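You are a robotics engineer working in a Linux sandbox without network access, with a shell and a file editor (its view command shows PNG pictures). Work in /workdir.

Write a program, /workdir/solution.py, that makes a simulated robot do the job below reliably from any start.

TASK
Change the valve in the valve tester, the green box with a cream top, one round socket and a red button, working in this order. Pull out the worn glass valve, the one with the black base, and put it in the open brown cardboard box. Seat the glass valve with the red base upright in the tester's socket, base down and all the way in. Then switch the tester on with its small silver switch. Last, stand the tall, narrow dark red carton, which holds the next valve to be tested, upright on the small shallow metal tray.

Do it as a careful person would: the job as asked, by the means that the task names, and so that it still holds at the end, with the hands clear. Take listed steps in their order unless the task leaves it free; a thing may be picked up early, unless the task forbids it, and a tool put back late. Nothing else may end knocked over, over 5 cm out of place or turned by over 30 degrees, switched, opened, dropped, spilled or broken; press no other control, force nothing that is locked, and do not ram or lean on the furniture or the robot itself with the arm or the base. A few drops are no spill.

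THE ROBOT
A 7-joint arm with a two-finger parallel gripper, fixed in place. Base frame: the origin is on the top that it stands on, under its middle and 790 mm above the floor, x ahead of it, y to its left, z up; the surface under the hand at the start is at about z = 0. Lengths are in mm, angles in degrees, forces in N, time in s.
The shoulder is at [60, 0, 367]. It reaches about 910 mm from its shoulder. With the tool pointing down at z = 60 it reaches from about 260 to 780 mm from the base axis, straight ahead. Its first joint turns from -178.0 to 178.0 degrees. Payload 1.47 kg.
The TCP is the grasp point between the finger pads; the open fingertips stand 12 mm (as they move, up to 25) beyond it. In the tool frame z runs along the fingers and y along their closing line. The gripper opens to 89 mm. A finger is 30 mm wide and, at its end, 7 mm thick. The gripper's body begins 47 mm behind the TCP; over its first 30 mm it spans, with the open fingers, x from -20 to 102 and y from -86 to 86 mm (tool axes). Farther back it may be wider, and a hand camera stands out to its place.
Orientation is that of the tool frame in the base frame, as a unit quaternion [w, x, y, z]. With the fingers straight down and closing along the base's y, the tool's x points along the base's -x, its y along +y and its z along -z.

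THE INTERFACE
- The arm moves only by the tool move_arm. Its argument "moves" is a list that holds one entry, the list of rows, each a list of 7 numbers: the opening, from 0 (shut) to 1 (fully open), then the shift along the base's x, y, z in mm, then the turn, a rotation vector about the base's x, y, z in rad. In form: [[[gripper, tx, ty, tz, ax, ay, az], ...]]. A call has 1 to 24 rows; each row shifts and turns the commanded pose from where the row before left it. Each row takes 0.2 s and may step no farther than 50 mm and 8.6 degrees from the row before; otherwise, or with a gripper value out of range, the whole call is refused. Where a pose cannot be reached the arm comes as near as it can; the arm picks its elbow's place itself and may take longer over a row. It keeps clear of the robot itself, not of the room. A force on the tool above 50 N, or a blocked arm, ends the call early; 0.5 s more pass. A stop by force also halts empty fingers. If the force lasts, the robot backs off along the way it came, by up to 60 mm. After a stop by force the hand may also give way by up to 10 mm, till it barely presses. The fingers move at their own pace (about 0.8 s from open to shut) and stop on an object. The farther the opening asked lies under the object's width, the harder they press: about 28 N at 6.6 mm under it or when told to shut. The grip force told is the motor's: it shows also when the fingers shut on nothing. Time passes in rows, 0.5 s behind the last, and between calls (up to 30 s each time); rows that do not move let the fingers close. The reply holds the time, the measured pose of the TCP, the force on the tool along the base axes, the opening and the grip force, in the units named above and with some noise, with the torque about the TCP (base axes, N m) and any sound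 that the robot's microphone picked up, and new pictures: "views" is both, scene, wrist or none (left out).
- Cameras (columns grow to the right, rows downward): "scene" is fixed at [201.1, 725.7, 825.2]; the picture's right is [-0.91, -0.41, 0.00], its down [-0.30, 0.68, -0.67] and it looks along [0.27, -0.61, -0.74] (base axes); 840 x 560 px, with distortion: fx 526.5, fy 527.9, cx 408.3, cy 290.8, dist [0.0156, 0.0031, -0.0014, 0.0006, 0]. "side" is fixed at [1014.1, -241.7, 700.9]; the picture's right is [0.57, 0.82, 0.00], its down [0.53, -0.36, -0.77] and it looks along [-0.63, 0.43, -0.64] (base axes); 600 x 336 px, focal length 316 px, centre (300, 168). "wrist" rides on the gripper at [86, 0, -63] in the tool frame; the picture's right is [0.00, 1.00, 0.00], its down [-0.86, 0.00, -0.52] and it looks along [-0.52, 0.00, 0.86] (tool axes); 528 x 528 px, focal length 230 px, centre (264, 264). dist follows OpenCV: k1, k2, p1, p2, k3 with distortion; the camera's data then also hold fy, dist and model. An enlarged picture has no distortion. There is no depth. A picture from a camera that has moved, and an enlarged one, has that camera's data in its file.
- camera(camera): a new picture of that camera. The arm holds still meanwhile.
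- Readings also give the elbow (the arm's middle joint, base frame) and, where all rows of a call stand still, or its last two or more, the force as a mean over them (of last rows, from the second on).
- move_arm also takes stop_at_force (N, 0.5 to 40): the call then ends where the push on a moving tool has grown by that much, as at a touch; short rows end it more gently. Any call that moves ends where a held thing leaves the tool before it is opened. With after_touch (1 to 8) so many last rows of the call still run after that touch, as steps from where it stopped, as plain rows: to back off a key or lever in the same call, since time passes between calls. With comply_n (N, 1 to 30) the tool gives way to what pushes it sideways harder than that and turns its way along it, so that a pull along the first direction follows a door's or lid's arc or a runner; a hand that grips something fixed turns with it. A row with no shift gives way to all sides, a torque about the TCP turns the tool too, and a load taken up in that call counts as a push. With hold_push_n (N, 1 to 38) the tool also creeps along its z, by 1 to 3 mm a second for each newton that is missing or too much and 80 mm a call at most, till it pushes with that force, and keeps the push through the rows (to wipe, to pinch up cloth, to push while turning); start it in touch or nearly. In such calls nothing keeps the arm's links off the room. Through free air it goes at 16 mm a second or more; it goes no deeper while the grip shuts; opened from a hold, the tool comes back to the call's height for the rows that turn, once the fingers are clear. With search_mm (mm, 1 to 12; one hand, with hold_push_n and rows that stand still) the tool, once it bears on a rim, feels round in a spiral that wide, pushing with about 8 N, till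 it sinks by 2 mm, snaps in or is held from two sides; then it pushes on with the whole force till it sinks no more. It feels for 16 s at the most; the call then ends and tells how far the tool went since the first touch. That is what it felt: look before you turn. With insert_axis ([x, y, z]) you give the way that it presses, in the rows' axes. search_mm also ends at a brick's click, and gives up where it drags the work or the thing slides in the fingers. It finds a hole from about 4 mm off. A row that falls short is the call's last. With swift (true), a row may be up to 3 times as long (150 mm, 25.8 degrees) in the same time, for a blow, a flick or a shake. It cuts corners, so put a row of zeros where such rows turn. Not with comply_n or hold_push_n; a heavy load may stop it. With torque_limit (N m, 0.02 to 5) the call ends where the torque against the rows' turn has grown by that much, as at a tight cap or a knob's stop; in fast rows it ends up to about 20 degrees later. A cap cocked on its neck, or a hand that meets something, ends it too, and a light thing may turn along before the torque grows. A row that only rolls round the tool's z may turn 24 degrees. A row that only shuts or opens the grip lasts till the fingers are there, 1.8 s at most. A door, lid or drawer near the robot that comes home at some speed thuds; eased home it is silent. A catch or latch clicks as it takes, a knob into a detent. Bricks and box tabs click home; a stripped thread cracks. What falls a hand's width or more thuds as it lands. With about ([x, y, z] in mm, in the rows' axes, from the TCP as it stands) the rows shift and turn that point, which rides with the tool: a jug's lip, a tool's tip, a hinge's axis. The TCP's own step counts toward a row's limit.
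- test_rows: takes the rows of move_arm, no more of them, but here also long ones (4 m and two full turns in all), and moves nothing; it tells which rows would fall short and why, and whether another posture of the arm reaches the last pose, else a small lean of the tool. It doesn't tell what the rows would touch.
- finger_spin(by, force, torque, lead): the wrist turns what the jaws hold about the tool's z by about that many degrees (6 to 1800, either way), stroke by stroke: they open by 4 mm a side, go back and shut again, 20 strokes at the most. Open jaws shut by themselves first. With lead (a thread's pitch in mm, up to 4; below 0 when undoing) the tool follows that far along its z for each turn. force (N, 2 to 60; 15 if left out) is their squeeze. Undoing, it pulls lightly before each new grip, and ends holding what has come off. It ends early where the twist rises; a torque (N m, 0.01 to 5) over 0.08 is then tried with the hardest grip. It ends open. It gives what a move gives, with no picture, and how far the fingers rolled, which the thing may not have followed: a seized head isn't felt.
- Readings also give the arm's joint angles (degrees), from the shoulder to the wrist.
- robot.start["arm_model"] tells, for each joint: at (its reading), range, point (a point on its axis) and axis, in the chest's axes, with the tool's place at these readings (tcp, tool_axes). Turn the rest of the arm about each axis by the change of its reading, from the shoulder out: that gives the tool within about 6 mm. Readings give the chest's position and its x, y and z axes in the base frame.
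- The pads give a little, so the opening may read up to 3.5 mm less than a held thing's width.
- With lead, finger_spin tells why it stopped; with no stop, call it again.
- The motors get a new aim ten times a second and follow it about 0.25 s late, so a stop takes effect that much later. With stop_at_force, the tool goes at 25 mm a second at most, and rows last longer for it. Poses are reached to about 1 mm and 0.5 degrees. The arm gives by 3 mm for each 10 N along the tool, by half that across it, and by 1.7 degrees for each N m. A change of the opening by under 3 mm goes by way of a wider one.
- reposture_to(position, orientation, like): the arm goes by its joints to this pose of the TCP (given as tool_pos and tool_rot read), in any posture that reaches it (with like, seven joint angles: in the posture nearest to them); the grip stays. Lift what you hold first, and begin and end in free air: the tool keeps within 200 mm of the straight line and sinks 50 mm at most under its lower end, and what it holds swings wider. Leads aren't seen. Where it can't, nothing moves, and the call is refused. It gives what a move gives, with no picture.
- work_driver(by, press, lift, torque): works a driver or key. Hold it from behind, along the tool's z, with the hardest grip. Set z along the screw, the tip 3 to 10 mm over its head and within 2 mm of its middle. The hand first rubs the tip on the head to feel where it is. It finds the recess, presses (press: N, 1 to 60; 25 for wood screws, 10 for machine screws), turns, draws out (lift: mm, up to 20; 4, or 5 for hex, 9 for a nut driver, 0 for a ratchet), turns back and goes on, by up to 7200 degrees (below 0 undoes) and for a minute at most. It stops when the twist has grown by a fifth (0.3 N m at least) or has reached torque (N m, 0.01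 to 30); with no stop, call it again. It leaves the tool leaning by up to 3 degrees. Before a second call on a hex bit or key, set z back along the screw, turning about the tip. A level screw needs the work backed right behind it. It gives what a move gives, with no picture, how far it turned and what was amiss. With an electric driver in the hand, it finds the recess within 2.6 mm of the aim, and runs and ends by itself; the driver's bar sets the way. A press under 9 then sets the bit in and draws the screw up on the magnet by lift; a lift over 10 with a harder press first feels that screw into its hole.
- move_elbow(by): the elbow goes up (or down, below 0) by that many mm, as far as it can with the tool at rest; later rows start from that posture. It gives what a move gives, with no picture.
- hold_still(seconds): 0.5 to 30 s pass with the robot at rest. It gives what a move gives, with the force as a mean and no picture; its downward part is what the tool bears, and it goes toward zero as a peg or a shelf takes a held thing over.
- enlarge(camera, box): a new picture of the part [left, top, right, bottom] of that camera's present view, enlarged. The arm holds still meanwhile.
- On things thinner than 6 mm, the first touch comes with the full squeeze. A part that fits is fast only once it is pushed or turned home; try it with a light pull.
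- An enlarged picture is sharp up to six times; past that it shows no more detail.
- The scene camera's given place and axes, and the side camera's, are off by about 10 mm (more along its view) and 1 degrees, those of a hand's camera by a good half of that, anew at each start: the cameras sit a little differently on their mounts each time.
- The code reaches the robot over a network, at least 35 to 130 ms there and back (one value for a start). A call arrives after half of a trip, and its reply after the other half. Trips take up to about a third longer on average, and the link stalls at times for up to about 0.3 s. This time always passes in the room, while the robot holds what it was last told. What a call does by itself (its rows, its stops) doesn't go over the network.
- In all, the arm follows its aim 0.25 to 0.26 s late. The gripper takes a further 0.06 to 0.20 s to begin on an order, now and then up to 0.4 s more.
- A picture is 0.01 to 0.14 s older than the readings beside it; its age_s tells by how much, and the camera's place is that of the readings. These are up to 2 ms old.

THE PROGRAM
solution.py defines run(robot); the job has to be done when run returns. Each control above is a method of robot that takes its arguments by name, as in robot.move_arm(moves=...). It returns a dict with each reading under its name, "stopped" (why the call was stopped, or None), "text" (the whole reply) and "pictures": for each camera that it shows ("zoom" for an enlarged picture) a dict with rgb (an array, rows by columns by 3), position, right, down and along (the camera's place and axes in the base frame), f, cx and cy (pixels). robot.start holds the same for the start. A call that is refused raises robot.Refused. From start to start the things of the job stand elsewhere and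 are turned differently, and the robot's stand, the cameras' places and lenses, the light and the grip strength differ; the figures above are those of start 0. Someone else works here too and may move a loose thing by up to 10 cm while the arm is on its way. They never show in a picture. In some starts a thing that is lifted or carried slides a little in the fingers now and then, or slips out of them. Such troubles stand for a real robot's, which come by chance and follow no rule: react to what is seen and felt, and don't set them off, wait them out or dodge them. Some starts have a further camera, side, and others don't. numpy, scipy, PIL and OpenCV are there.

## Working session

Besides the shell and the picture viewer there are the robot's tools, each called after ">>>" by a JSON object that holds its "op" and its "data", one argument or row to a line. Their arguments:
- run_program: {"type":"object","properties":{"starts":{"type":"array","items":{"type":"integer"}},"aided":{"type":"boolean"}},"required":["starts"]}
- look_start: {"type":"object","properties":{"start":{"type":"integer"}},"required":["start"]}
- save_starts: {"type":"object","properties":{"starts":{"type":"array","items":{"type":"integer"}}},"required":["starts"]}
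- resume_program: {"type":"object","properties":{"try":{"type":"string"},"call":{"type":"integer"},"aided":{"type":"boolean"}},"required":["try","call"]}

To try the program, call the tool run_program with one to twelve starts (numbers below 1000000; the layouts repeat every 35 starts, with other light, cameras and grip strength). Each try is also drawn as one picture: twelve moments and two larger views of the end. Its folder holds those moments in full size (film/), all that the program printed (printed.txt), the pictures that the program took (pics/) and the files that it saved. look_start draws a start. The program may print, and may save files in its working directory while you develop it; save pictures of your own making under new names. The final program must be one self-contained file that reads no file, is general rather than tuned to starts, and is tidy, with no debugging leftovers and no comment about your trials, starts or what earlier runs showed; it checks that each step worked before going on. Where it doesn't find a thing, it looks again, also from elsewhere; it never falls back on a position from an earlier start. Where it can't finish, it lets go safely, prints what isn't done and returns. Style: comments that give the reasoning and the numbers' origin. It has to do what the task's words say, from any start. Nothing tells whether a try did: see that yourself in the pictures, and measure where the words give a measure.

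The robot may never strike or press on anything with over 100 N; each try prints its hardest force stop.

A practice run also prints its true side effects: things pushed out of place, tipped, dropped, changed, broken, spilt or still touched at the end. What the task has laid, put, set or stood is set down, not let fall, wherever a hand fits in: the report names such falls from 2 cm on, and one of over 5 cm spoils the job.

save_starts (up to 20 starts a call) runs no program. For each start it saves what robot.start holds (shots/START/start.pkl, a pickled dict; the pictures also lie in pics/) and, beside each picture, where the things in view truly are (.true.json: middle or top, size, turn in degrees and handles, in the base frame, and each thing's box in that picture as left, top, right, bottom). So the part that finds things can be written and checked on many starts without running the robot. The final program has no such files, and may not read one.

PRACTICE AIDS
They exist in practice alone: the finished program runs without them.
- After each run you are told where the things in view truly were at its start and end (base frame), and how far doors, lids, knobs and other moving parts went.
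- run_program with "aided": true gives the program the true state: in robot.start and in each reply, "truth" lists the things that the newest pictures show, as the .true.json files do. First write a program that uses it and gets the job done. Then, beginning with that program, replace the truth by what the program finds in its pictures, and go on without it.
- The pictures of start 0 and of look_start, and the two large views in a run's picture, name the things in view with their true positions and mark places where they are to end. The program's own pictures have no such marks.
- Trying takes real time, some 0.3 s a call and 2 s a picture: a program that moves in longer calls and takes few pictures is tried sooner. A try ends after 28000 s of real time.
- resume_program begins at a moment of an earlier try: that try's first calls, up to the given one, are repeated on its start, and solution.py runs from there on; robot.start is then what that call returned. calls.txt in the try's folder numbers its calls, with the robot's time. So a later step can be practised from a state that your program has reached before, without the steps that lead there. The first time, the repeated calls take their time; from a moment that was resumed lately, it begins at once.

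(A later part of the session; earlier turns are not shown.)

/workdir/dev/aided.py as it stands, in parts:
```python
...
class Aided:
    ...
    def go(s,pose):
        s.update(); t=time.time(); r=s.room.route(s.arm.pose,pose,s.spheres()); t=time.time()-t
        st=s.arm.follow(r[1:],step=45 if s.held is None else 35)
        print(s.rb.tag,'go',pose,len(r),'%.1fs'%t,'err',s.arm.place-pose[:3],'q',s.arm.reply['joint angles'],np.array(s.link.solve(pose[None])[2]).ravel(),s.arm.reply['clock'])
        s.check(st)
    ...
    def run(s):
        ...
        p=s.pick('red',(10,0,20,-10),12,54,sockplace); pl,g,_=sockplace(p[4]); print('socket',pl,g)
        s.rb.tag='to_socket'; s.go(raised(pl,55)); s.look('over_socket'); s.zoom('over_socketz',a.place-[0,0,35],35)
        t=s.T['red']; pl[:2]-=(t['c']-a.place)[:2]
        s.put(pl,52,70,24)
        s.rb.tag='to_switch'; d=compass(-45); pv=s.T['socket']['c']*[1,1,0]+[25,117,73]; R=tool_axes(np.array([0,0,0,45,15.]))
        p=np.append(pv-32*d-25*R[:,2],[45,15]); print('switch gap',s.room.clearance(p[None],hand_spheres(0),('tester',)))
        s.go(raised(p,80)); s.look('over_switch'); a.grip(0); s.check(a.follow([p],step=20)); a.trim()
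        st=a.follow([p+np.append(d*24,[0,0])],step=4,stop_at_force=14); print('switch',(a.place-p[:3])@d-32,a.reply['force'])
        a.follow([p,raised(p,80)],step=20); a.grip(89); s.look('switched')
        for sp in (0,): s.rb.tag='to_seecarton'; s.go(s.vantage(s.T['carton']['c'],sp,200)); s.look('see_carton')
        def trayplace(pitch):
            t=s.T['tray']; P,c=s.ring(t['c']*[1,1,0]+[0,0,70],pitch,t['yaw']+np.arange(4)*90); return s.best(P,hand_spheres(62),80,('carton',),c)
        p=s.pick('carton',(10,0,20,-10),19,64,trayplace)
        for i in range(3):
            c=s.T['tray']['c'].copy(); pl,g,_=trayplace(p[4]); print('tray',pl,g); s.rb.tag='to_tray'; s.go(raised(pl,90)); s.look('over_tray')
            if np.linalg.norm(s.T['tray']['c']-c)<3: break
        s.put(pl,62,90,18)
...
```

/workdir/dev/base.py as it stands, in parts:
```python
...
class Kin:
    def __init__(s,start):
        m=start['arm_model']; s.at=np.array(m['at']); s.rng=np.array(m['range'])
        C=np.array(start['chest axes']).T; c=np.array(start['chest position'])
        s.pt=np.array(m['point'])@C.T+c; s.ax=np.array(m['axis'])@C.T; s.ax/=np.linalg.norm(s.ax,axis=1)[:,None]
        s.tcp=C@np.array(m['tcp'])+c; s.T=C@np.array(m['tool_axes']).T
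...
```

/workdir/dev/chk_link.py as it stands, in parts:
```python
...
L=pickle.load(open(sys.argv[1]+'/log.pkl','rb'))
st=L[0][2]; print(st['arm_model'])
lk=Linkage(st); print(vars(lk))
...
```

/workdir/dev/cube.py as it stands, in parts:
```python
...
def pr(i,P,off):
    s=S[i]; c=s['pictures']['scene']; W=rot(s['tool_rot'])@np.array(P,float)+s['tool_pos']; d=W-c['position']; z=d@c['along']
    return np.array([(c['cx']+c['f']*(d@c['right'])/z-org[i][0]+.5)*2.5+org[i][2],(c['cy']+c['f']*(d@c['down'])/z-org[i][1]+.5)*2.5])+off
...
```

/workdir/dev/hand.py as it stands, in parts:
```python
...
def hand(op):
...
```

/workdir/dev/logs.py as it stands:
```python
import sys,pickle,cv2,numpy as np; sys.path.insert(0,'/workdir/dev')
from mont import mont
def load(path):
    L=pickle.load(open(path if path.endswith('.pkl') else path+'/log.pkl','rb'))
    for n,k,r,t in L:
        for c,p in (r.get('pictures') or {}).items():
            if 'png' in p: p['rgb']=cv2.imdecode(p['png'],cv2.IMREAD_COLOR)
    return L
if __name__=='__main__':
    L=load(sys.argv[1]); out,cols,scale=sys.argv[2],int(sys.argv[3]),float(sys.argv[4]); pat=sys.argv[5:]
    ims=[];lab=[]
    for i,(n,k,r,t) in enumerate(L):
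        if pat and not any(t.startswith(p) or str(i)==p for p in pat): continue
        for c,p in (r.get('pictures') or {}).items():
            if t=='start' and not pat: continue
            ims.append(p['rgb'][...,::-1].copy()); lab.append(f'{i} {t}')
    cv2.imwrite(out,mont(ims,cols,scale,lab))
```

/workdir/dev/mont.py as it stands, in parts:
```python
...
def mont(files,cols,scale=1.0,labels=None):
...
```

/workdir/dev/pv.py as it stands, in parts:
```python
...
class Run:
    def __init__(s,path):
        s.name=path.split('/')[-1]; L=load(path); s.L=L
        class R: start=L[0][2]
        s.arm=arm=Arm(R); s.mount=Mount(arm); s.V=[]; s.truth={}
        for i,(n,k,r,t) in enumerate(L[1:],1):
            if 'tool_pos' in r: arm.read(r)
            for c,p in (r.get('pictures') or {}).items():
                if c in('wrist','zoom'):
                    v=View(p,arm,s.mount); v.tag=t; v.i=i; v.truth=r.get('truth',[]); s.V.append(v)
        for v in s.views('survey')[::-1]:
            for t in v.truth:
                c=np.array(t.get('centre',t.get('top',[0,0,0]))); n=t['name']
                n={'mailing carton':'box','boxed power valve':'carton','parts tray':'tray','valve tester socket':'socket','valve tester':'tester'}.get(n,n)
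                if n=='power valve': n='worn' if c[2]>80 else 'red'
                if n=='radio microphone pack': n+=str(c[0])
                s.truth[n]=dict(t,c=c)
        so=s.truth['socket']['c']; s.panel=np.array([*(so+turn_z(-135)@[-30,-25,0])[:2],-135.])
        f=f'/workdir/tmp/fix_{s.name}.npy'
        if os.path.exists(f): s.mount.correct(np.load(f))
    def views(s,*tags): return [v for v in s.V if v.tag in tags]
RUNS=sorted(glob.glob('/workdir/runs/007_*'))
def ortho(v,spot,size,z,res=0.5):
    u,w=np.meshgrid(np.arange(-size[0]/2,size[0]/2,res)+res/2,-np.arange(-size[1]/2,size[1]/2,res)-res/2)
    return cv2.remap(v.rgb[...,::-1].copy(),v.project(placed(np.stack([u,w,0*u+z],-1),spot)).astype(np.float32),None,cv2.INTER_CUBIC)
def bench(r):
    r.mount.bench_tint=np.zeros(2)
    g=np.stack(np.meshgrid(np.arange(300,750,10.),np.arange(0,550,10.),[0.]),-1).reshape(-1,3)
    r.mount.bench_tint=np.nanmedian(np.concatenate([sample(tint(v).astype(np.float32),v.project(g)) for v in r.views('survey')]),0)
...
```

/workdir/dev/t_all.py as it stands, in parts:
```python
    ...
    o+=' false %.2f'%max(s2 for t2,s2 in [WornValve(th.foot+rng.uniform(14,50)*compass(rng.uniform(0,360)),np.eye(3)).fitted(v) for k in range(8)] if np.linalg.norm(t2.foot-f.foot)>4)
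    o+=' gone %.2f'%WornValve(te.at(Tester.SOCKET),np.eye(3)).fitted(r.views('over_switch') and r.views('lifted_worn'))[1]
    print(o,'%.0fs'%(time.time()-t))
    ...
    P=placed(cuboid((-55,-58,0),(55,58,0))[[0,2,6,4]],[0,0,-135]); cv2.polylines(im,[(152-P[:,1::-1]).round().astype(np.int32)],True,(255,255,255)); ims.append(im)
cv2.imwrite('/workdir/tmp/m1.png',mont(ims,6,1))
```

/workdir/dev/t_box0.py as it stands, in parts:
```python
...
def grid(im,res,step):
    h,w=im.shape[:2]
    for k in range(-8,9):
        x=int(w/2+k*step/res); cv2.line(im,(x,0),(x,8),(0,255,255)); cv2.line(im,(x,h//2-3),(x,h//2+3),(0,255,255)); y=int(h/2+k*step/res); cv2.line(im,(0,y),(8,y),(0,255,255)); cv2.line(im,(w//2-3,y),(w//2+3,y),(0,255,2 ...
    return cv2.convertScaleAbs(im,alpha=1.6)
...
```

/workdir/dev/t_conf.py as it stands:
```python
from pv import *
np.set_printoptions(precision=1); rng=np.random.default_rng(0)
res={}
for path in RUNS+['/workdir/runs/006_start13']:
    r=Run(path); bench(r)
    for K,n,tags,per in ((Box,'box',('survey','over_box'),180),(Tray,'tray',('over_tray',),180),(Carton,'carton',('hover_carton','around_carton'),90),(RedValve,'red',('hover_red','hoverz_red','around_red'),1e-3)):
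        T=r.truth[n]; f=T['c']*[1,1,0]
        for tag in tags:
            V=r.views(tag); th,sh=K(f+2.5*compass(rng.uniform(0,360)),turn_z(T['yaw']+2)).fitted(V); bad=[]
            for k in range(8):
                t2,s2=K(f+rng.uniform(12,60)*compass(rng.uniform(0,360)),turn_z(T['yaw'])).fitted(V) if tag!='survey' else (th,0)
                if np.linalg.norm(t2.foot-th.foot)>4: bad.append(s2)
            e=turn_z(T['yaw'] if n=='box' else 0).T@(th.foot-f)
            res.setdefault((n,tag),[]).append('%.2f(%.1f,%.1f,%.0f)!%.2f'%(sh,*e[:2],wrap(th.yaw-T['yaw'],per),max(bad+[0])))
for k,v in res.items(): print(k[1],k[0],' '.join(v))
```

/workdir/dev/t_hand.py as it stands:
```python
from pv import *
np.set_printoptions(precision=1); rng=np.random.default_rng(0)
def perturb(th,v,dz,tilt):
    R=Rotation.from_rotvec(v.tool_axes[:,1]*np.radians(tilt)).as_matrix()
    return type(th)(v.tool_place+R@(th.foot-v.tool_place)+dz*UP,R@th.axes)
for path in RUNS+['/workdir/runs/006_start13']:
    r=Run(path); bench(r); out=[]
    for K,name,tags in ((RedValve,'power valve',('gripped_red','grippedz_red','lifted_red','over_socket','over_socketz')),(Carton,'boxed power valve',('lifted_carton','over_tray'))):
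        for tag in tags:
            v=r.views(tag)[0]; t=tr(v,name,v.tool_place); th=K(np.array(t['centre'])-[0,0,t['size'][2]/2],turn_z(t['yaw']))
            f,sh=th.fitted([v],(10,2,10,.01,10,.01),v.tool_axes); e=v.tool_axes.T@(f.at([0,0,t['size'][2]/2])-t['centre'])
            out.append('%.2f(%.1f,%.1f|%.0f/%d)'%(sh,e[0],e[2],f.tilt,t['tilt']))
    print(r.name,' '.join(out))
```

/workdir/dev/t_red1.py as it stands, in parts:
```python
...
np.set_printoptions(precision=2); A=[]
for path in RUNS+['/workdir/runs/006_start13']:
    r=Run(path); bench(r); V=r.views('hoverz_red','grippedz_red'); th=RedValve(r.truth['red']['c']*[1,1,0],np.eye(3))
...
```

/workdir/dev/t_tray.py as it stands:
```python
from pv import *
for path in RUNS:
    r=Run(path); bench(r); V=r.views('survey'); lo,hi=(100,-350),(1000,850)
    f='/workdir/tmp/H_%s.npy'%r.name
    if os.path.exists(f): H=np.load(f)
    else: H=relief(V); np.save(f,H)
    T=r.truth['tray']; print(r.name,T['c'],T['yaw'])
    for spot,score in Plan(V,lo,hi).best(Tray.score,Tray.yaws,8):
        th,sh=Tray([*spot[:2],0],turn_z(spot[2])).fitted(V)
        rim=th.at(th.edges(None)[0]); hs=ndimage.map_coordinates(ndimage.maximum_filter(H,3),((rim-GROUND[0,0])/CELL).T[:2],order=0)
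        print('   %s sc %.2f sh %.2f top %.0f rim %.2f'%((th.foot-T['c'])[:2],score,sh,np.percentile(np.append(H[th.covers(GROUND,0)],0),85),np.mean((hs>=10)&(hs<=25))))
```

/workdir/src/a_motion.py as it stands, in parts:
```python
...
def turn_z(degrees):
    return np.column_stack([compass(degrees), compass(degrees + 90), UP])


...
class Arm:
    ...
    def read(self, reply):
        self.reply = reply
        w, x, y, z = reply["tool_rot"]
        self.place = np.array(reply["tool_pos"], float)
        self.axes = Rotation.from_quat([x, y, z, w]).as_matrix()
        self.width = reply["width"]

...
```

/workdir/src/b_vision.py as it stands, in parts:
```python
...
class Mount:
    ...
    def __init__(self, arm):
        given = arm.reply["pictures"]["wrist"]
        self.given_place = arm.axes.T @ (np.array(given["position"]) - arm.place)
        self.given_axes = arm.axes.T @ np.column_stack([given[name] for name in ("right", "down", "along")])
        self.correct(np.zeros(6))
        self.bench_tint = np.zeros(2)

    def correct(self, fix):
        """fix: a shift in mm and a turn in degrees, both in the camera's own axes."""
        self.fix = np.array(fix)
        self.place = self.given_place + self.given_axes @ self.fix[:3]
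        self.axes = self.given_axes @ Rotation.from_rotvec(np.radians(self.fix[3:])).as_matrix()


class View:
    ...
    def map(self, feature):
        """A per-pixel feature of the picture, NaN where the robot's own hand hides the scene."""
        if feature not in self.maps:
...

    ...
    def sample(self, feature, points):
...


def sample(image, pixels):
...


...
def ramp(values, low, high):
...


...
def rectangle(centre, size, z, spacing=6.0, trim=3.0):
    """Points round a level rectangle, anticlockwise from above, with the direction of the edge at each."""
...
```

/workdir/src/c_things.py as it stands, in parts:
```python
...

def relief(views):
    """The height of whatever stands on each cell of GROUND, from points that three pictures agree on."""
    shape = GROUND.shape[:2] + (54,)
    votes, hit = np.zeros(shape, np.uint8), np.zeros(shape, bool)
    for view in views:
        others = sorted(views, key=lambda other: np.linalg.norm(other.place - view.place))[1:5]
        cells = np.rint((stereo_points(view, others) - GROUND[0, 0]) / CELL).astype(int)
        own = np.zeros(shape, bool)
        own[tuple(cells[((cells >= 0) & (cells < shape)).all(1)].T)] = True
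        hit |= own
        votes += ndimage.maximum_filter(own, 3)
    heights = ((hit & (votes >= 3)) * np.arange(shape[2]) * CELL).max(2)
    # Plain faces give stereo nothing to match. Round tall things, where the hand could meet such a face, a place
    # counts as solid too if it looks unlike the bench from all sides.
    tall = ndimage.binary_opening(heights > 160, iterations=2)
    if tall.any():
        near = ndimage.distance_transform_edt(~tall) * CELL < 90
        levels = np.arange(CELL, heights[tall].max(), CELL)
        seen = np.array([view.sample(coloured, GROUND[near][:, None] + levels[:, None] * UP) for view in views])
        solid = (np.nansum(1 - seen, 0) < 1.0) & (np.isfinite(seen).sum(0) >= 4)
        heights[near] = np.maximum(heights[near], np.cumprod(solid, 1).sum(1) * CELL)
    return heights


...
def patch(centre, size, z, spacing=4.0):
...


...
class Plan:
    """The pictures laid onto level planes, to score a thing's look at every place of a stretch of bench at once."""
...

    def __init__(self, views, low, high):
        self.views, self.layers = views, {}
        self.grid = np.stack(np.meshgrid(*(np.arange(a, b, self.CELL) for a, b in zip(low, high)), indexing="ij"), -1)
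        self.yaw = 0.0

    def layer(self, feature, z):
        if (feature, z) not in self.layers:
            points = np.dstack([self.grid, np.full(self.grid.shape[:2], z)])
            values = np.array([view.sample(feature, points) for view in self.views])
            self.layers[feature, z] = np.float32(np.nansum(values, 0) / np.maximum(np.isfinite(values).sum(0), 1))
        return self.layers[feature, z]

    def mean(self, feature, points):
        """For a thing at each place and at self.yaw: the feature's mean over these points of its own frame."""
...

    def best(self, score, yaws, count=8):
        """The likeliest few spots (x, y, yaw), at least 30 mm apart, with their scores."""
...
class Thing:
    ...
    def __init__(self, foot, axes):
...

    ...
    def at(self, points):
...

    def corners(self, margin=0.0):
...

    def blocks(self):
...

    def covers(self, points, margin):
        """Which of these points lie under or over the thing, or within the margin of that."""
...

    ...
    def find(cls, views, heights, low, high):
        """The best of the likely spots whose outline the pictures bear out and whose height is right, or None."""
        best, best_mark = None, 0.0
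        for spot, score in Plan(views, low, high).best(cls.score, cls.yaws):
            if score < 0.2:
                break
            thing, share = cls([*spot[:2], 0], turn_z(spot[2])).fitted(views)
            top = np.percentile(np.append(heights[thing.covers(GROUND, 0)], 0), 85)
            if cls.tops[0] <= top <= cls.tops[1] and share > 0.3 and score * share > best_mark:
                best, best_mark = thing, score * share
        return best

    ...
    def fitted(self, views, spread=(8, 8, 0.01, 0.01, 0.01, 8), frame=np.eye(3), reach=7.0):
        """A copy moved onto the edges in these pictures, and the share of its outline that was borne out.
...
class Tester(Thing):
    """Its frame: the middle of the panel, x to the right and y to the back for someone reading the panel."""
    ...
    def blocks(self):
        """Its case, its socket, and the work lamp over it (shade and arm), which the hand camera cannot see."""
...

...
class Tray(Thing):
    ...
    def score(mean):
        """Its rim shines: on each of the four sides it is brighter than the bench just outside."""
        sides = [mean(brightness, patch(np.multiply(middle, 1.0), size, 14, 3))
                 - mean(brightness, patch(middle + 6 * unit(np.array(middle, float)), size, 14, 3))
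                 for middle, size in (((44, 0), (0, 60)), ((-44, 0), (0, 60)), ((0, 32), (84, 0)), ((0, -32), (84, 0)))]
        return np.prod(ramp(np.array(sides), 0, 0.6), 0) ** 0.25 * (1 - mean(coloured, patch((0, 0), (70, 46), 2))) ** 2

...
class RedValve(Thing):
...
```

```bash
cd /workdir; python3 - <<'E'
import re
s=open('src/c_things.py').read()
s=s.replace('''    def __init__(self, views, low, high):
        self.views, self.layers = views, {}
        self.grid = np.stack(np.meshgrid(*(np.arange(a, b, self.CELL) for a, b in zip(low, high)), indexing="ij"), -1)
        self.yaw = 0.0

    def layer(self, feature, z):
        if (feature, z) not in self.layers:
            points = np.dstack([self.grid, np.full(self.grid.shape[:2], z)])
            values = np.array([view.sample(feature, points) for view in self.views])
            self.layers[feature, z] = np.float32(np.nansum(values, 0) / np.maximum(np.isfinite(values).sum(0), 1))
        return self.layers[feature, z]
''','''    def __init__(self, views, heights, low, high):
        self.views, self.heights, self.layers = views, heights, {}
        self.grid = np.stack(np.meshgrid(*(np.arange(a, b, self.CELL) for a, b in zip(low, high)), indexing="ij"), -1)
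        self.yaw = 0.0

    def layer(self, feature, z):
        """A feature of the pictures at height z or, for a pair of numbers, whether the relief lies between them."""
        if (feature, z) not in self.layers:
            points = np.dstack([self.grid, np.full(self.grid.shape[:2], z)])
            if isinstance(feature, tuple):
                values = np.abs(height_at(self.heights, points) - np.mean(feature))[None] <= np.ptp(feature) / 2
            else:
                values = np.array([view.sample(feature, points) for view in self.views])
            self.layers[feature, z] = np.float32(np.nansum(values, 0) / np.maximum(np.isfinite(values).sum(0), 1))
        return self.layers[feature, z]
''')
s=s.replace("Plan(views, low, high).best","Plan(views, heights, low, high).best")
s=s.replace('''def relief(views):''','''def height_at(heights, points):
    return ndimage.map_coordinates(heights, np.moveaxis((points - GROUND[0, 0]) / CELL, -1, 0)[:2], order=0)


def relief(views):''')
s=s.replace('''        """Its rim shines: on each of the four sides it is brighter than the bench just outside."""''','''        """A low ring in the relief, grey within. Its rim shines: on each side it is brighter than the bench outside."""''')
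s=s.replace('''        return np.prod(ramp(np.array(sides), 0, 0.6), 0) ** 0.25 * (1 - mean(coloured, patch((0, 0), (70, 46), 2))) ** 2''','''        return (np.prod(ramp(np.array(sides), 0, 0.6), 0) ** 0.25 * mean((10, 25), rectangle((0, 0), (90, 66), 14, 4)[0])
                * (1 - mean(coloured, patch((0, 0), (70, 46), 2))) ** 2)''')
open('src/c_things.py','w').write(s)
s=open('dev/t_tray.py').read().replace("Plan(V,lo,hi).best(Tray.score,Tray.yaws,8)","Plan(V,H,lo,hi).best(Tray.score,Tray.yaws,3)")
open('dev/t_tray.py','w').write(s)
s=open('dev/t_all.py').read().replace("Plan(V,lo,hi)","Plan(V,None,lo,hi)")
open('dev/t_all.py','w').write(s)
E
cd dev; python3 t_tray.py; python3 t_hand.py; python3 t_conf.py
```

```text
007_start1 [691. 161.   7.] -42.0
   [204.7 -74.7] sc 0.37 sh 0.36 top 25 rim 0.59
   [-1.8  0.5] sc 0.34 sh 0.65 top 20 rim 0.89
   [164.9 -51.5] sc 0.24 sh 0.47 top 35 rim 0.58
007_start11 [667. 130.   7.] -53.0
   [-1.1  0.3] sc 0.80 sh 0.93 top 20 rim 0.86
   [229.7 -44.3] sc 0.37 sh 0.33 top 40 rim 0.44
   [287.4  27.5] sc 0.18 sh 0.17 top 0 rim 0.43
007_start4 [655. 125.   7.] -42.0
   [0.6 0.5] sc 0.78 sh 0.95 top 20 rim 0.96
   [205.8 -74. ] sc 0.18 sh 0.29 top 50 rim 0.06
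   [221.9   4.8] sc 0.15 sh 0.31 top 35 rim 0.23
007_start5 [691. 161.   7.] -42.0
   [-1.3  0.3] sc 0.64 sh 0.87 top 20 rim 1.00
   [205.5 -75.4] sc 0.18 sh 0.33 top 40 rim 0.15
   [220.3   4.7] sc 0.13 sh 0.28 top 35 rim 0.25
007_start7 [563. 212.   7.] 57.0
   [-0.6  0.5] sc 0.65 sh 0.85 top 20 rim 1.00
   [ 334.4 -127.3] sc 0.21 sh 0.32 top 35 rim 0.19
   [370.5 -71.6] sc 0.13 sh 0.23 top 20 rim 0.17
007_start9 [726. 196.   7.] -42.0
   [-1.4  0.9] sc 0.29 sh 0.74 top 20 rim 1.00
   [206.4 -75.2] sc 0.23 sh 0.23 top 10 rim 0.43
   [221.6   6.7] sc 0.17 sh 0.23 top 35 rim 0.39
007_start1 0.68(1.5,-1.9|2/0) 0.90(-0.8,0.4|0/0) 0.71(0.7,-1.3|1/0) 0.55(0.6,-0.7|1/0) 0.84(-0.6,0.6|1/0) 0.88(-0.9,-2.2|1/0) 0.58(-1.3,3.2|1/0)
007_start11 0.66(-0.4,0.1|0/0) 0.90(-0.9,0.7|0/0) 0.70(-0.4,0.2|0/0) 0.67(-0.9,1.1|0/0) 0.95(-0.8,0.8|0/0) 0.64(0.2,-1.4|1/0) 0.86(-0.2,0.4|1/0)
007_start4 0.60(-2.3,1.3|0/0) 0.84(-1.3,0.5|0/0) 0.47(-28.8,34.1|11/0) 0.56(0.4,-1.5|1/0) 0.94(-1.3,0.9|0/0) 0.85(-0.6,0.6|10/10) 0.83(-2.1,1.0|10/10)
007_start5 0.52(-0.8,0.9|2/0) 0.92(-1.6,1.5|0/0) 0.58(-1.2,0.2|0/0) 0.66(-3.0,3.1|1/0) 0.91(-1.7,0.9|0/0) 0.55(-0.5,-1.1|1/0) 0.86(-1.0,1.0|4/4)
007_start7 0.74(-0.7,-0.4|0/0) 0.96(-2.1,1.0|0/0) 0.72(0.2,-0.8|1/0) 0.75(1.3,-0.7|2/0) 0.96(-1.5,1.1|0/0) 0.80(-0.4,-0.5|0/0) 0.82(-0.7,0.2|0/0)
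007_start9 0.63(0.5,-0.7|1/0) 0.89(-0.3,0.6|0/0) 0.67(0.5,-2.3|1/0) 0.87(-1.4,1.9|1/0) 0.89(-1.3,1.0|1/0) 0.70(1.3,-2.7|1/0) 0.71(0.0,1.4|1/0)
006_start13 0.60(0.2,-0.1|1/0) 0.75(-0.9,0.7|0/0) 0.65(-0.2,-0.1|0/0) 0.67(-0.1,0.4|1/0) 0.75(-0.9,0.7|1/0) 0.67(-0.4,0.0|1/0) 0.86(-0.6,0.1|0/0)
survey box 0.85(-2.8,2.4,-0)!0.00 0.90(-2.0,2.2,0)!0.00 0.78(-1.2,1.8,-1)!0.00 0.87(-1.5,2.0,0)!0.00 0.87(-2.3,2.5,-0)!0.00 0.92(-2.2,2.3,0)!0.00 0.96(-3.1,3.3,-1)!0.00
over_box box 0.89(-2.2,2.5,0)!0.19 0.87(-1.9,3.4,0)!0.34 0.87(-1.4,2.3,-0)!0.16 0.94(-1.8,2.5,0)!0.15 0.74(-2.5,1.9,-0)!0.17 0.52(-2.2,3.2,0)!0.22 0.54(-2.0,2.5,-0)!0.43
over_tray tray 0.58(0.0,-0.0,-0)!0.33 0.77(-0.3,-0.1,-0)!0.44 0.62(0.4,0.7,-0)!0.42 0.67(-0.1,0.1,0)!0.39 0.49(-1.0,-0.3,-0)!0.27 0.78(1.0,1.5,-1)!0.48 0.63(-0.4,-0.2,-0)!0.37
hover_carton carton 0.98(0.2,-0.5,0)!0.05 0.96(-0.7,-0.1,1)!0.19 0.97(0.3,-0.1,0)!0.06 0.77(-0.1,-0.7,0)!0.16 0.97(-0.4,-0.4,0)!0.07 0.94(0.4,-0.5,0)!0.12 0.95(-0.4,-0.6,1)!0.22
around_carton carton 0.95(0.3,-1.0,0)!0.27 0.93(-0.6,-0.1,0)!0.30 0.91(0.3,-0.7,1)!0.07 0.62(-0.3,0.1,0)!0.25 0.91(-0.5,-0.2,0)!0.38 0.91(0.5,-0.7,1)!0.06 0.90(-0.7,-0.6,1)!0.23
hover_red red 0.88(-0.5,-0.5,0)!0.03 0.94(-0.4,-1.1,-0)!0.08 0.73(-1.5,-0.2,-0)!0.10 0.96(-1.3,-1.2,-0)!0.14 0.98(-0.2,-0.7,0)!0.05 0.83(-0.7,-0.2,-0)!0.05 0.98(-0.8,-0.3,0)!0.06
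hoverz_red red 0.90(-0.2,-0.1,0)!0.09 0.96(-0.2,-0.7,0)!0.22 0.93(-0.6,-0.1,0)!0.31 0.98(-1.0,-0.9,0)!0.19 0.96(0.0,-0.5,0)!0.23 0.96(-0.1,-0.0,-0)!0.11 0.98(-0.2,-0.1,-0)!0.22
around_red red 0.88(0.2,-0.3,0)!0.02 0.96(-0.3,-1.4,0)!0.16 0.86(-1.3,0.0,-0)!0.14 0.81(-1.0,-1.6,-0)!0.08 0.98(-0.5,-0.7,0)!0.00 0.81(-0.2,-0.3,-0)!0.04 0.90(-0.6,-0.3,0)!0.18
```

```bash
cd /workdir/dev; cat > t_disp.py <<'E'
from pv import *
ims=[]
for path in RUNS+['/workdir/runs/006_start13']:
    r=Run(path); bench(r); te=Tester([*r.panel[:2],0],turn_z(r.panel[2])); o=[]
    for v in r.views('tester')[1:2]+r.views('over_socket','over_switch','switched'):
        x=v.sample(ochre,te.at(patch((45,-45),(64,16),60,1))); b=v.sample(brightness,te.at(patch((45,-45),(64,16),60,1)))
        o.append('%s seen %.2f ochre %.2f tester %.2f'%(v.tag,np.isfinite(x).mean(),np.nanpercentile(x,90) if np.isfinite(x).any() else -1,te.fitted([v])[1]))
    v=r.views('switched')[0]; ims.append(ortho(v,r.panel,(220,190),60,.7))
    v=r.views('after_red')[0]; th,sh=RedValve(te.at(Tester.SOCKET),np.eye(3)).fitted([v]); o.append('red %.2f %s'%(sh,(th.foot-te.at(Tester.SOCKET))[:2]))
    print(r.name[4:],' | '.join(o))
cv2.imwrite('/workdir/tmp/m1.png',mont(ims,4,1))
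E
python3 t_disp.py
```

```text
start1 tester seen 1.00 ochre 0.12 tester 0.86 | over_socket seen 0.68 ochre 0.21 tester 0.46 | over_switch seen 1.00 ochre 0.10 tester 0.82 | switched seen 1.00 ochre 0.12 tester 0.82 | red 0.51 [-0.1  1.1]
start11 tester seen 1.00 ochre 0.24 tester 0.98 | over_socket seen 0.76 ochre 0.18 tester 0.71 | over_switch seen 1.00 ochre 0.29 tester 0.96 | switched seen 1.00 ochre 0.89 tester 0.98 | red 0.68 [-0.3  1.8]
start4 tester seen 1.00 ochre 0.13 tester 0.95 | over_socket seen 0.62 ochre 0.11 tester 0.65 | over_switch seen 1.00 ochre 0.13 tester 0.98 | switched seen 1.00 ochre 1.25 tester 0.94 | red 0.43 [-1.6  2. ]
start5 tester seen 1.00 ochre 0.09 tester 0.98 | over_socket seen 1.00 ochre 0.10 tester 0.79 | over_switch seen 1.00 ochre 0.10 tester 0.96 | switched seen 1.00 ochre 0.10 tester 0.96 | red 0.64 [-0.2 -0.2]
start7 tester seen 1.00 ochre 0.20 tester 0.98 | over_socket seen 0.63 ochre 0.18 tester 0.70 | over_switch seen 1.00 ochre 0.16 tester 0.98 | switched seen 1.00 ochre 0.15 tester 0.97 | red 0.64 [-0.4 -0.2]
start9 tester seen 1.00 ochre 0.10 tester 0.98 | over_socket seen 0.66 ochre 0.11 tester 0.70 | over_switch seen 1.00 ochre 0.09 tester 0.96 | switched seen 1.00 ochre 1.00 tester 0.97 | red 0.61 [-1.6  0.8]
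start13 tester seen 1.00 ochre 0.21 tester 0.98 | over_socket seen 0.52 ochre 0.14 tester 0.67 | over_switch seen 1.00 ochre 0.20 tester 0.98 | switched seen 1.00 ochre 0.19 tester 0.97 | red 0.62 [-1.2 -0.5]
```

```bash
cd /workdir; cat > src/a_motion.py <<'E'
"""Changes the valve in the valve tester, switches the tester on and stands the next valve's carton on the tray.

Everything is found with the hand camera. A sweep over the bench gives a relief map (stereo from the arm's own
motion) and the things of the job, which are fitted to the pictures as shapes of known size. Grips, places and ways
are chosen for the room that they leave the hand. Each thing is looked at again just before it is needed, set down
by touch and checked; whatever has moved, slid or fallen is looked for and the step is taken up again.

Lengths are in mm and angles in degrees. A pose is (x, y, z, yaw, pitch) of the TCP: the fingers always close along
a level line, yaw is the side on which the camera stands, and pitch leans the fingertips toward that side.
"""
import cv2
import numpy as np
from scipy import ndimage
from scipy.optimize import least_squares
from scipy.spatial.transform import Rotation

UP = np.array([0.0, 0.0, 1.0])
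FULL_OPENING = 89.0
# The relief map covers the bench as far as the arm reaches, in cells about as fine as stereo is sure.
CELL = 5.0
GROUND = np.stack(np.meshgrid(np.arange(100, 1001, CELL), np.arange(-400, 901, CELL), [0.0], indexing="ij"), -1)[:, :, 0]


class Trouble(Exception):
    """A step went wrong in a way that a fresh look and another try may mend."""


# ---------------------------------------------------------------- geometry

def unit(v):
    return v / np.maximum(np.linalg.norm(v, axis=-1, keepdims=True), 1e-9)


def wrap(degrees, period=360.0):
    return (degrees + period / 2) % period - period / 2


def compass(degrees):
    return np.array([np.cos(np.radians(degrees)), np.sin(np.radians(degrees)), 0.0])


def bearing(v):
    return np.degrees(np.arctan2(v[..., 1], v[..., 0]))


def turn_z(degrees):
    return np.column_stack([compass(degrees), compass(degrees + 90), UP])


def turn(degrees):
    """The matrix of a rotation vector."""
    return Rotation.from_rotvec(np.radians(degrees)).as_matrix()


def tool_axes(poses):
    yaw, pitch = np.radians(poses[..., 3]), np.radians(poses[..., 4])
    cy, sy, cp, sp = np.cos(yaw), np.sin(yaw), np.cos(pitch), np.sin(pitch)
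    return np.stack([np.stack([cy * cp, sy, cy * sp], -1),
                     np.stack([sy * cp, -cy, sy * sp], -1),
                     np.stack([sp, 0 * sp, -cp], -1)], -2)


def shifted(pose, by):
    return pose + np.append(by, [0, 0])


def raised(pose, by):
    return shifted(pose, by * UP)


def between(corners, step, swing):
    """Poses along a chain of poses, at most `step` mm and `swing` degrees apart."""
    out = []
    for a, b in zip(corners, corners[1:]):
        d = b - a
        count = int(np.ceil(max(np.linalg.norm(d[:3]) / step, np.hypot(*d[3:]) / swing, 1e-9)))
        out += [a + d * (i + 1) / count for i in range(count)]
    return np.array(out)


# ---------------------------------------------------------------- the arm and the room it needs

def fingertip(opening):
    """How far the fingertips stand beyond the TCP: they swing on an arc, from 12 mm when open to 25 when shut."""
    return 25.0 - 13.0 * (opening / FULL_OPENING) ** 3


def hand_spheres(opening):
    """Spheres (x, y, z, radius; tool axes) that fill the camera, the wrist, the gripper's body and the fingers."""
    half, tip = opening / 2, fingertip(opening)
    spheres = [(92, 0, -74, 24), (68, 0, -105, 16)]
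    spheres += [(-42, y, z, 16) for y in (-7, 7) for z in (-91, -109)]
    spheres += [(0, 0, z, 46) for z in (-165, -205, -250)]
    for y in (-30, 0, 30):
        spheres += [(0, y, -68, 23), (0, y, -98, 31), (0, 0.6 * y, -128, 38)]
    for side in (-1, 1):
        spheres += [(x, side * (half + 4), tip - back, 4.5) for x in (-11, 0, 11) for back in (4, 18)]
        for x in (-7, 7):
            spheres += [(x, side * (half + 12), tip - 34, 10), (x, side * (half + 20), tip - 52, 14)]
        spheres.append((0, side * (0.75 * half + 36), -62, 18))
    return np.array(spheres, float)


class Linkage:
    """The arm's proportions, from its model: tells which poses it takes with the elbow up, and where its links lie."""

    def __init__(self, start):
        model = start["arm_model"]
        point, axis = np.array(model["point"]), np.array(model["axis"])
        self.shoulder = np.array(start["chest position"]) + point[1]
        self.upper = np.linalg.norm(point[3] - point[1])
        self.fore = np.linalg.norm(point[5] - point[3])
        self.kink = np.arccos(abs(unit(point[5] - point[3]) @ axis[4]))
        # The last joint's axis passes the wrist's hinge at a distance.
        to_tcp = np.array(model["tcp"]) - point[5]
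        self.hand = abs(to_tcp @ axis[6])
        self.offset = np.sqrt(to_tcp @ to_tcp - self.hand ** 2)

    def heading(self, places):
        return bearing(places - self.shoulder)

    def around(self, radius, heading, z=0.0):
        return self.shoulder * [1, 1, 0] + radius * compass(heading) + z * UP

    def solve(self, poses):
        """Which poses lie well within the joints' ranges, and for each some points along the forearm's two sides."""
        axes = tool_axes(poses)
        x, z = axes[..., 0], axes[..., 2]
        knuckle = poses[:, :3] - self.hand * z
        forearm = unit((knuckle - self.shoulder) * [1, 1, 0])
        ahead = unit(forearm - z * np.sum(forearm * z, 1, keepdims=True))
        # The wrist's place and the forearm's direction depend on each other; a few rounds settle both.
        for _ in range(8):
            across = forearm - z * np.sum(forearm * z, 1, keepdims=True)
            across = unit(across * np.sign(np.sum(across * ahead, 1, keepdims=True)) + 0.05 * ahead)
            wrist = knuckle - self.offset * across
            span = wrist - self.shoulder
            out, reach = unit(span * [1, 1, 0]), np.linalg.norm(span, axis=1)
            cosine = (reach ** 2 + self.fore ** 2 - self.upper ** 2) / (2 * reach * self.fore)
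            slope = np.arcsin(span[:, 2] / reach) - np.arccos(np.clip(cosine, -1, 1)) - self.kink
            forearm = out * np.cos(slope)[:, None] + UP * np.sin(slope)[:, None]
        hinge = np.cross(across, z)
        twist = np.degrees(np.arccos(np.clip(np.sum(hinge * np.cross(UP, out), 1), -1, 1)))
        bend = np.degrees(np.arctan2(np.sum(forearm * across, 1), np.sum(forearm * z, 1)))
        roll = np.degrees(np.arccos(np.clip(np.sum(across * x, 1), -1, 1)))
        easy = (reach < self.upper + self.fore - 6) & (reach > 200) & (bend > -15) & (twist < 50) & (roll < 155)
        links = [wrist + side * 42 * hinge - back * forearm for side in (-1, 1) for back in (0, 70, 140, 210)]
        return easy, np.stack(links, 1)


class Room:
    """What the arm must keep off: the known things by their shapes, and all else by the relief map."""

    AMPLE = 20.0  # mm; well over the errors of the map and of the arm together

    def __init__(self, linkage):
        self.linkage = linkage
        self.things = {}
        self.set_fixtures(np.zeros(GROUND.shape[:2]))

    def set_fixtures(self, heights):
        self.heights = heights
        self.field = ndimage.distance_transform_edt(heights[..., None] < np.arange(0, 340, CELL)) * CELL

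    def note(self, thing, above=25):
        """Takes a thing's blurred image (it spreads by up to 10 mm) out of the map and keeps its true shape."""
        self.things[type(thing)] = thing
        own = thing.covers(GROUND, 11) & (self.heights < thing.at(thing.corners())[:, 2].max() + above)
        self.set_fixtures(np.where(own, 0, self.heights))

    def gap(self, points, ignore=None):
        cells = np.moveaxis((points - GROUND[0, 0]) / CELL, -1, 0)
        gap = np.minimum(points[..., 2], 3 + ndimage.map_coordinates(self.field, cells, order=1, mode="nearest"))
        for kind, thing in self.things.items():
            for centre, axes, size in thing.blocks() if kind is not ignore else ():
                out = np.abs((points - centre) @ axes) - np.asarray(size) / 2
                gap = np.minimum(gap, np.linalg.norm(np.maximum(out, 0), axis=-1) + np.minimum(out.max(-1), 0))
        return gap

    def clearance(self, poses, spheres, ignore=None):
        """The least gap round the hand and the forearm (50 mm thick) at each pose; far below 0 if out of reach."""
        easy, links = self.linkage.solve(poses)
        result = np.full(len(poses), -1000.0)
        if easy.any():
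            poses, links = poses[easy], links[easy]
            centres = poses[:, None, :3] + np.einsum("nij,sj->nsi", tool_axes(poses), spheres[:, :3])
            result[easy] = np.minimum((self.gap(centres, ignore) - spheres[:, 3]).min(1),
                                      self.gap(links, ignore).min(1) - 50)
        return result

    def choose(self, poses, costs, spheres, rise=0.0, ignore=None):
        """(cost, pose) of the best pose that is clear up to `rise` above it. Halving an ample gap costs about 10."""
        best = (np.inf, None)
        order = np.argsort(costs, kind="stable")
        for batch in np.array_split(order, len(order) // 200 + 1):
            if not len(batch) or costs[batch[0]] >= best[0]:
                break
            gaps = np.min([self.clearance(raised(poses[batch], up), spheres, ignore)
                           for up in np.linspace(0, rise, int(rise / 30) + 1)], 0)
            total = costs[batch] + np.where(gaps > 1.5, 14 * np.log(self.AMPLE / np.clip(gaps, 1, self.AMPLE)), np.inf)
            if total.min() < best[0]:
                best = total.min(), poses[batch[total.argmin()]]
        return best

    def route(self, a, b, spheres):
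        """The shortest of a family of ways from a to b that keeps ample room, or else the roomiest."""
        side = np.cross(unit((b - a)[:3] * [1, 1, 0]), UP)
        routes = [[a, b]]
        for height in (150, 175, 200, 240, 290, 340):
            a_up, b_up = raised(a, max(0, height - a[2])), raised(b, max(0, height - b[2]))
            routes += [[a, a_up, b_up, b], [a, a_up, np.append(a_up[:3], b[3:]), b_up, b],
                       [a, a_up, np.append(b_up[:3], a[3:]), b_up, b]]
            for share in (0.25, 0.5, 0.75):
                for aside in (0, -70, 70, -140, 140, -220, 220):
                    via = shifted(a + share * (b - a), aside * side)
                    via[2] = height
                    routes += [[a, via, b], [a, a_up, via, b_up, b]]
        routes.sort(key=lambda r: np.linalg.norm(np.diff(r, axis=0)[:, :3], axis=1).sum() + 5 * len(r))
        # Rows cut corners by a few millimetres, hence more than ample; but no way can be roomier than its ends.
        wanted = np.clip(self.clearance(np.array([a, b]), spheres).min() - 2, 2, self.AMPLE + 5)
        best, best_gap = None, min(6.0, wanted - 1)
        for route in routes:
            gap = self.clearance(between(route, 20, 8), spheres).min()
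            if gap > best_gap:
                best, best_gap = route, gap
                if gap >= wanted:
                    break
        if best is None:
            raise Trouble("there is no clear way for the arm")
        return best[1:]


class Arm:
    """Turns poses into the robot's relative rows. `pose` is where the tool is meant to be, `place` where it is."""

    def __init__(self, robot):
        self.robot = robot
        self.opening = FULL_OPENING
        self.held = None  # the thing in the fingers, in the tool's axes
        self.read(robot.start)
        self.adopt_reading()

    def read(self, reply):
        self.reply = reply
        w, x, y, z = reply["tool_rot"]
        self.place = np.array(reply["tool_pos"], float)
        self.axes = Rotation.from_quat([x, y, z, w]).as_matrix()
        self.width = max(reply["width"], 0.0)

    def adopt_reading(self, near_yaw=0.0):
        x, y, z = self.axes.T
        yaw = near_yaw + wrap(bearing(y) + 90 - near_yaw)
        self.pose = np.append(self.place, [yaw, np.degrees(np.arctan2(x[2], -z[2]))])
        self.aim_axes = self.axes

    def send(self, rows, **options):
        rows = [[self.opening / FULL_OPENING] + [float(v) for v in row] for row in rows]
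        self.read(self.robot.move_arm(moves=[rows], **options))
        if self.reply["stopped"]:
            self.adopt_reading(self.pose[3])
        if self.held and self.width < self.held.width / 2:
            raise Trouble(f"the {self.held.name} slipped out of the fingers")
        return self.reply

    def follow(self, corners, step=40.0, **options):
        """Goes through these poses in rows of at most `step` mm; tells whether it was stopped on the way."""
        poses = between([self.pose] + list(corners), step, 7.5)
        for first in range(0, len(poses), 24):
            rows = []
            for pose in poses[first:first + 24]:
                axes = tool_axes(pose)
                rows.append([*(pose - self.pose)[:3], *Rotation.from_matrix(axes @ self.aim_axes.T).as_rotvec()])
                self.pose, self.aim_axes = pose, axes
            if self.send(rows, **options)["stopped"]:
                return True
        return False

    def move(self, *corners, **options):
        """A move that is to touch nothing."""
        if self.follow(corners, **options):
            reason = self.reply["stopped"]
            self.rest()
            raise Trouble(reason)

    def rest(self, **options):
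        return self.send([[0] * 6] * 2, **options)

    def trim(self):
        """Takes out the few millimetres by which a long move ends off its aim."""
        for _ in range(3):
            error = self.pose[:3] - self.place
            twist = Rotation.from_matrix(self.aim_axes @ self.axes.T).as_rotvec()
            if np.linalg.norm(error[:2]) < 0.6 and abs(error[2]) < 1.5:
                break
            if np.linalg.norm(error) > 20 or np.linalg.norm(twist) > 0.12:
                self.adopt_reading(self.pose[3])
                raise Trouble("the arm falls short of its aim")
            self.send([[*error, *twist], [0] * 6])

    def grip(self, opening):
        self.opening = opening
        self.send([[0] * 6])

    def unwind(self, pose, heading):
        """Goes by the joints to a pose over the bench, in the plain posture (elbow up) that Linkage reckons with."""
        roll = self.reply["joint angles"][6]
        count = int(abs(roll) / 22) + 1
        self.send([[0, 0, 0, *(self.axes[:, 2] * np.radians(-roll / count))]] * count)
        x, y, z, w = Rotation.from_matrix(tool_axes(pose)).as_quat()
        self.read(self.robot.reposture_to(position=pose[:3].tolist(), orientation=[w, x, y, z],
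                                          like=[heading, -25, 0, 135, 0, 45, 0]))
        self.adopt_reading(heading)
E
python3 - <<'E'
s=open('/workdir/src/b_vision.py').read()
s=s.replace('''        given = arm.reply["pictures"]["wrist"]
''','''        given = self.first_picture = arm.reply["pictures"]["wrist"]
''')
s=s.replace("self.given_axes @ Rotation.from_rotvec(np.radians(self.fix[3:])).as_matrix()","self.given_axes @ turn(self.fix[3:])")
open('/workdir/src/b_vision.py','w').write(s)
E
grep -n "class Thing" src/c_things.py
```

```text
168:class Thing:
```

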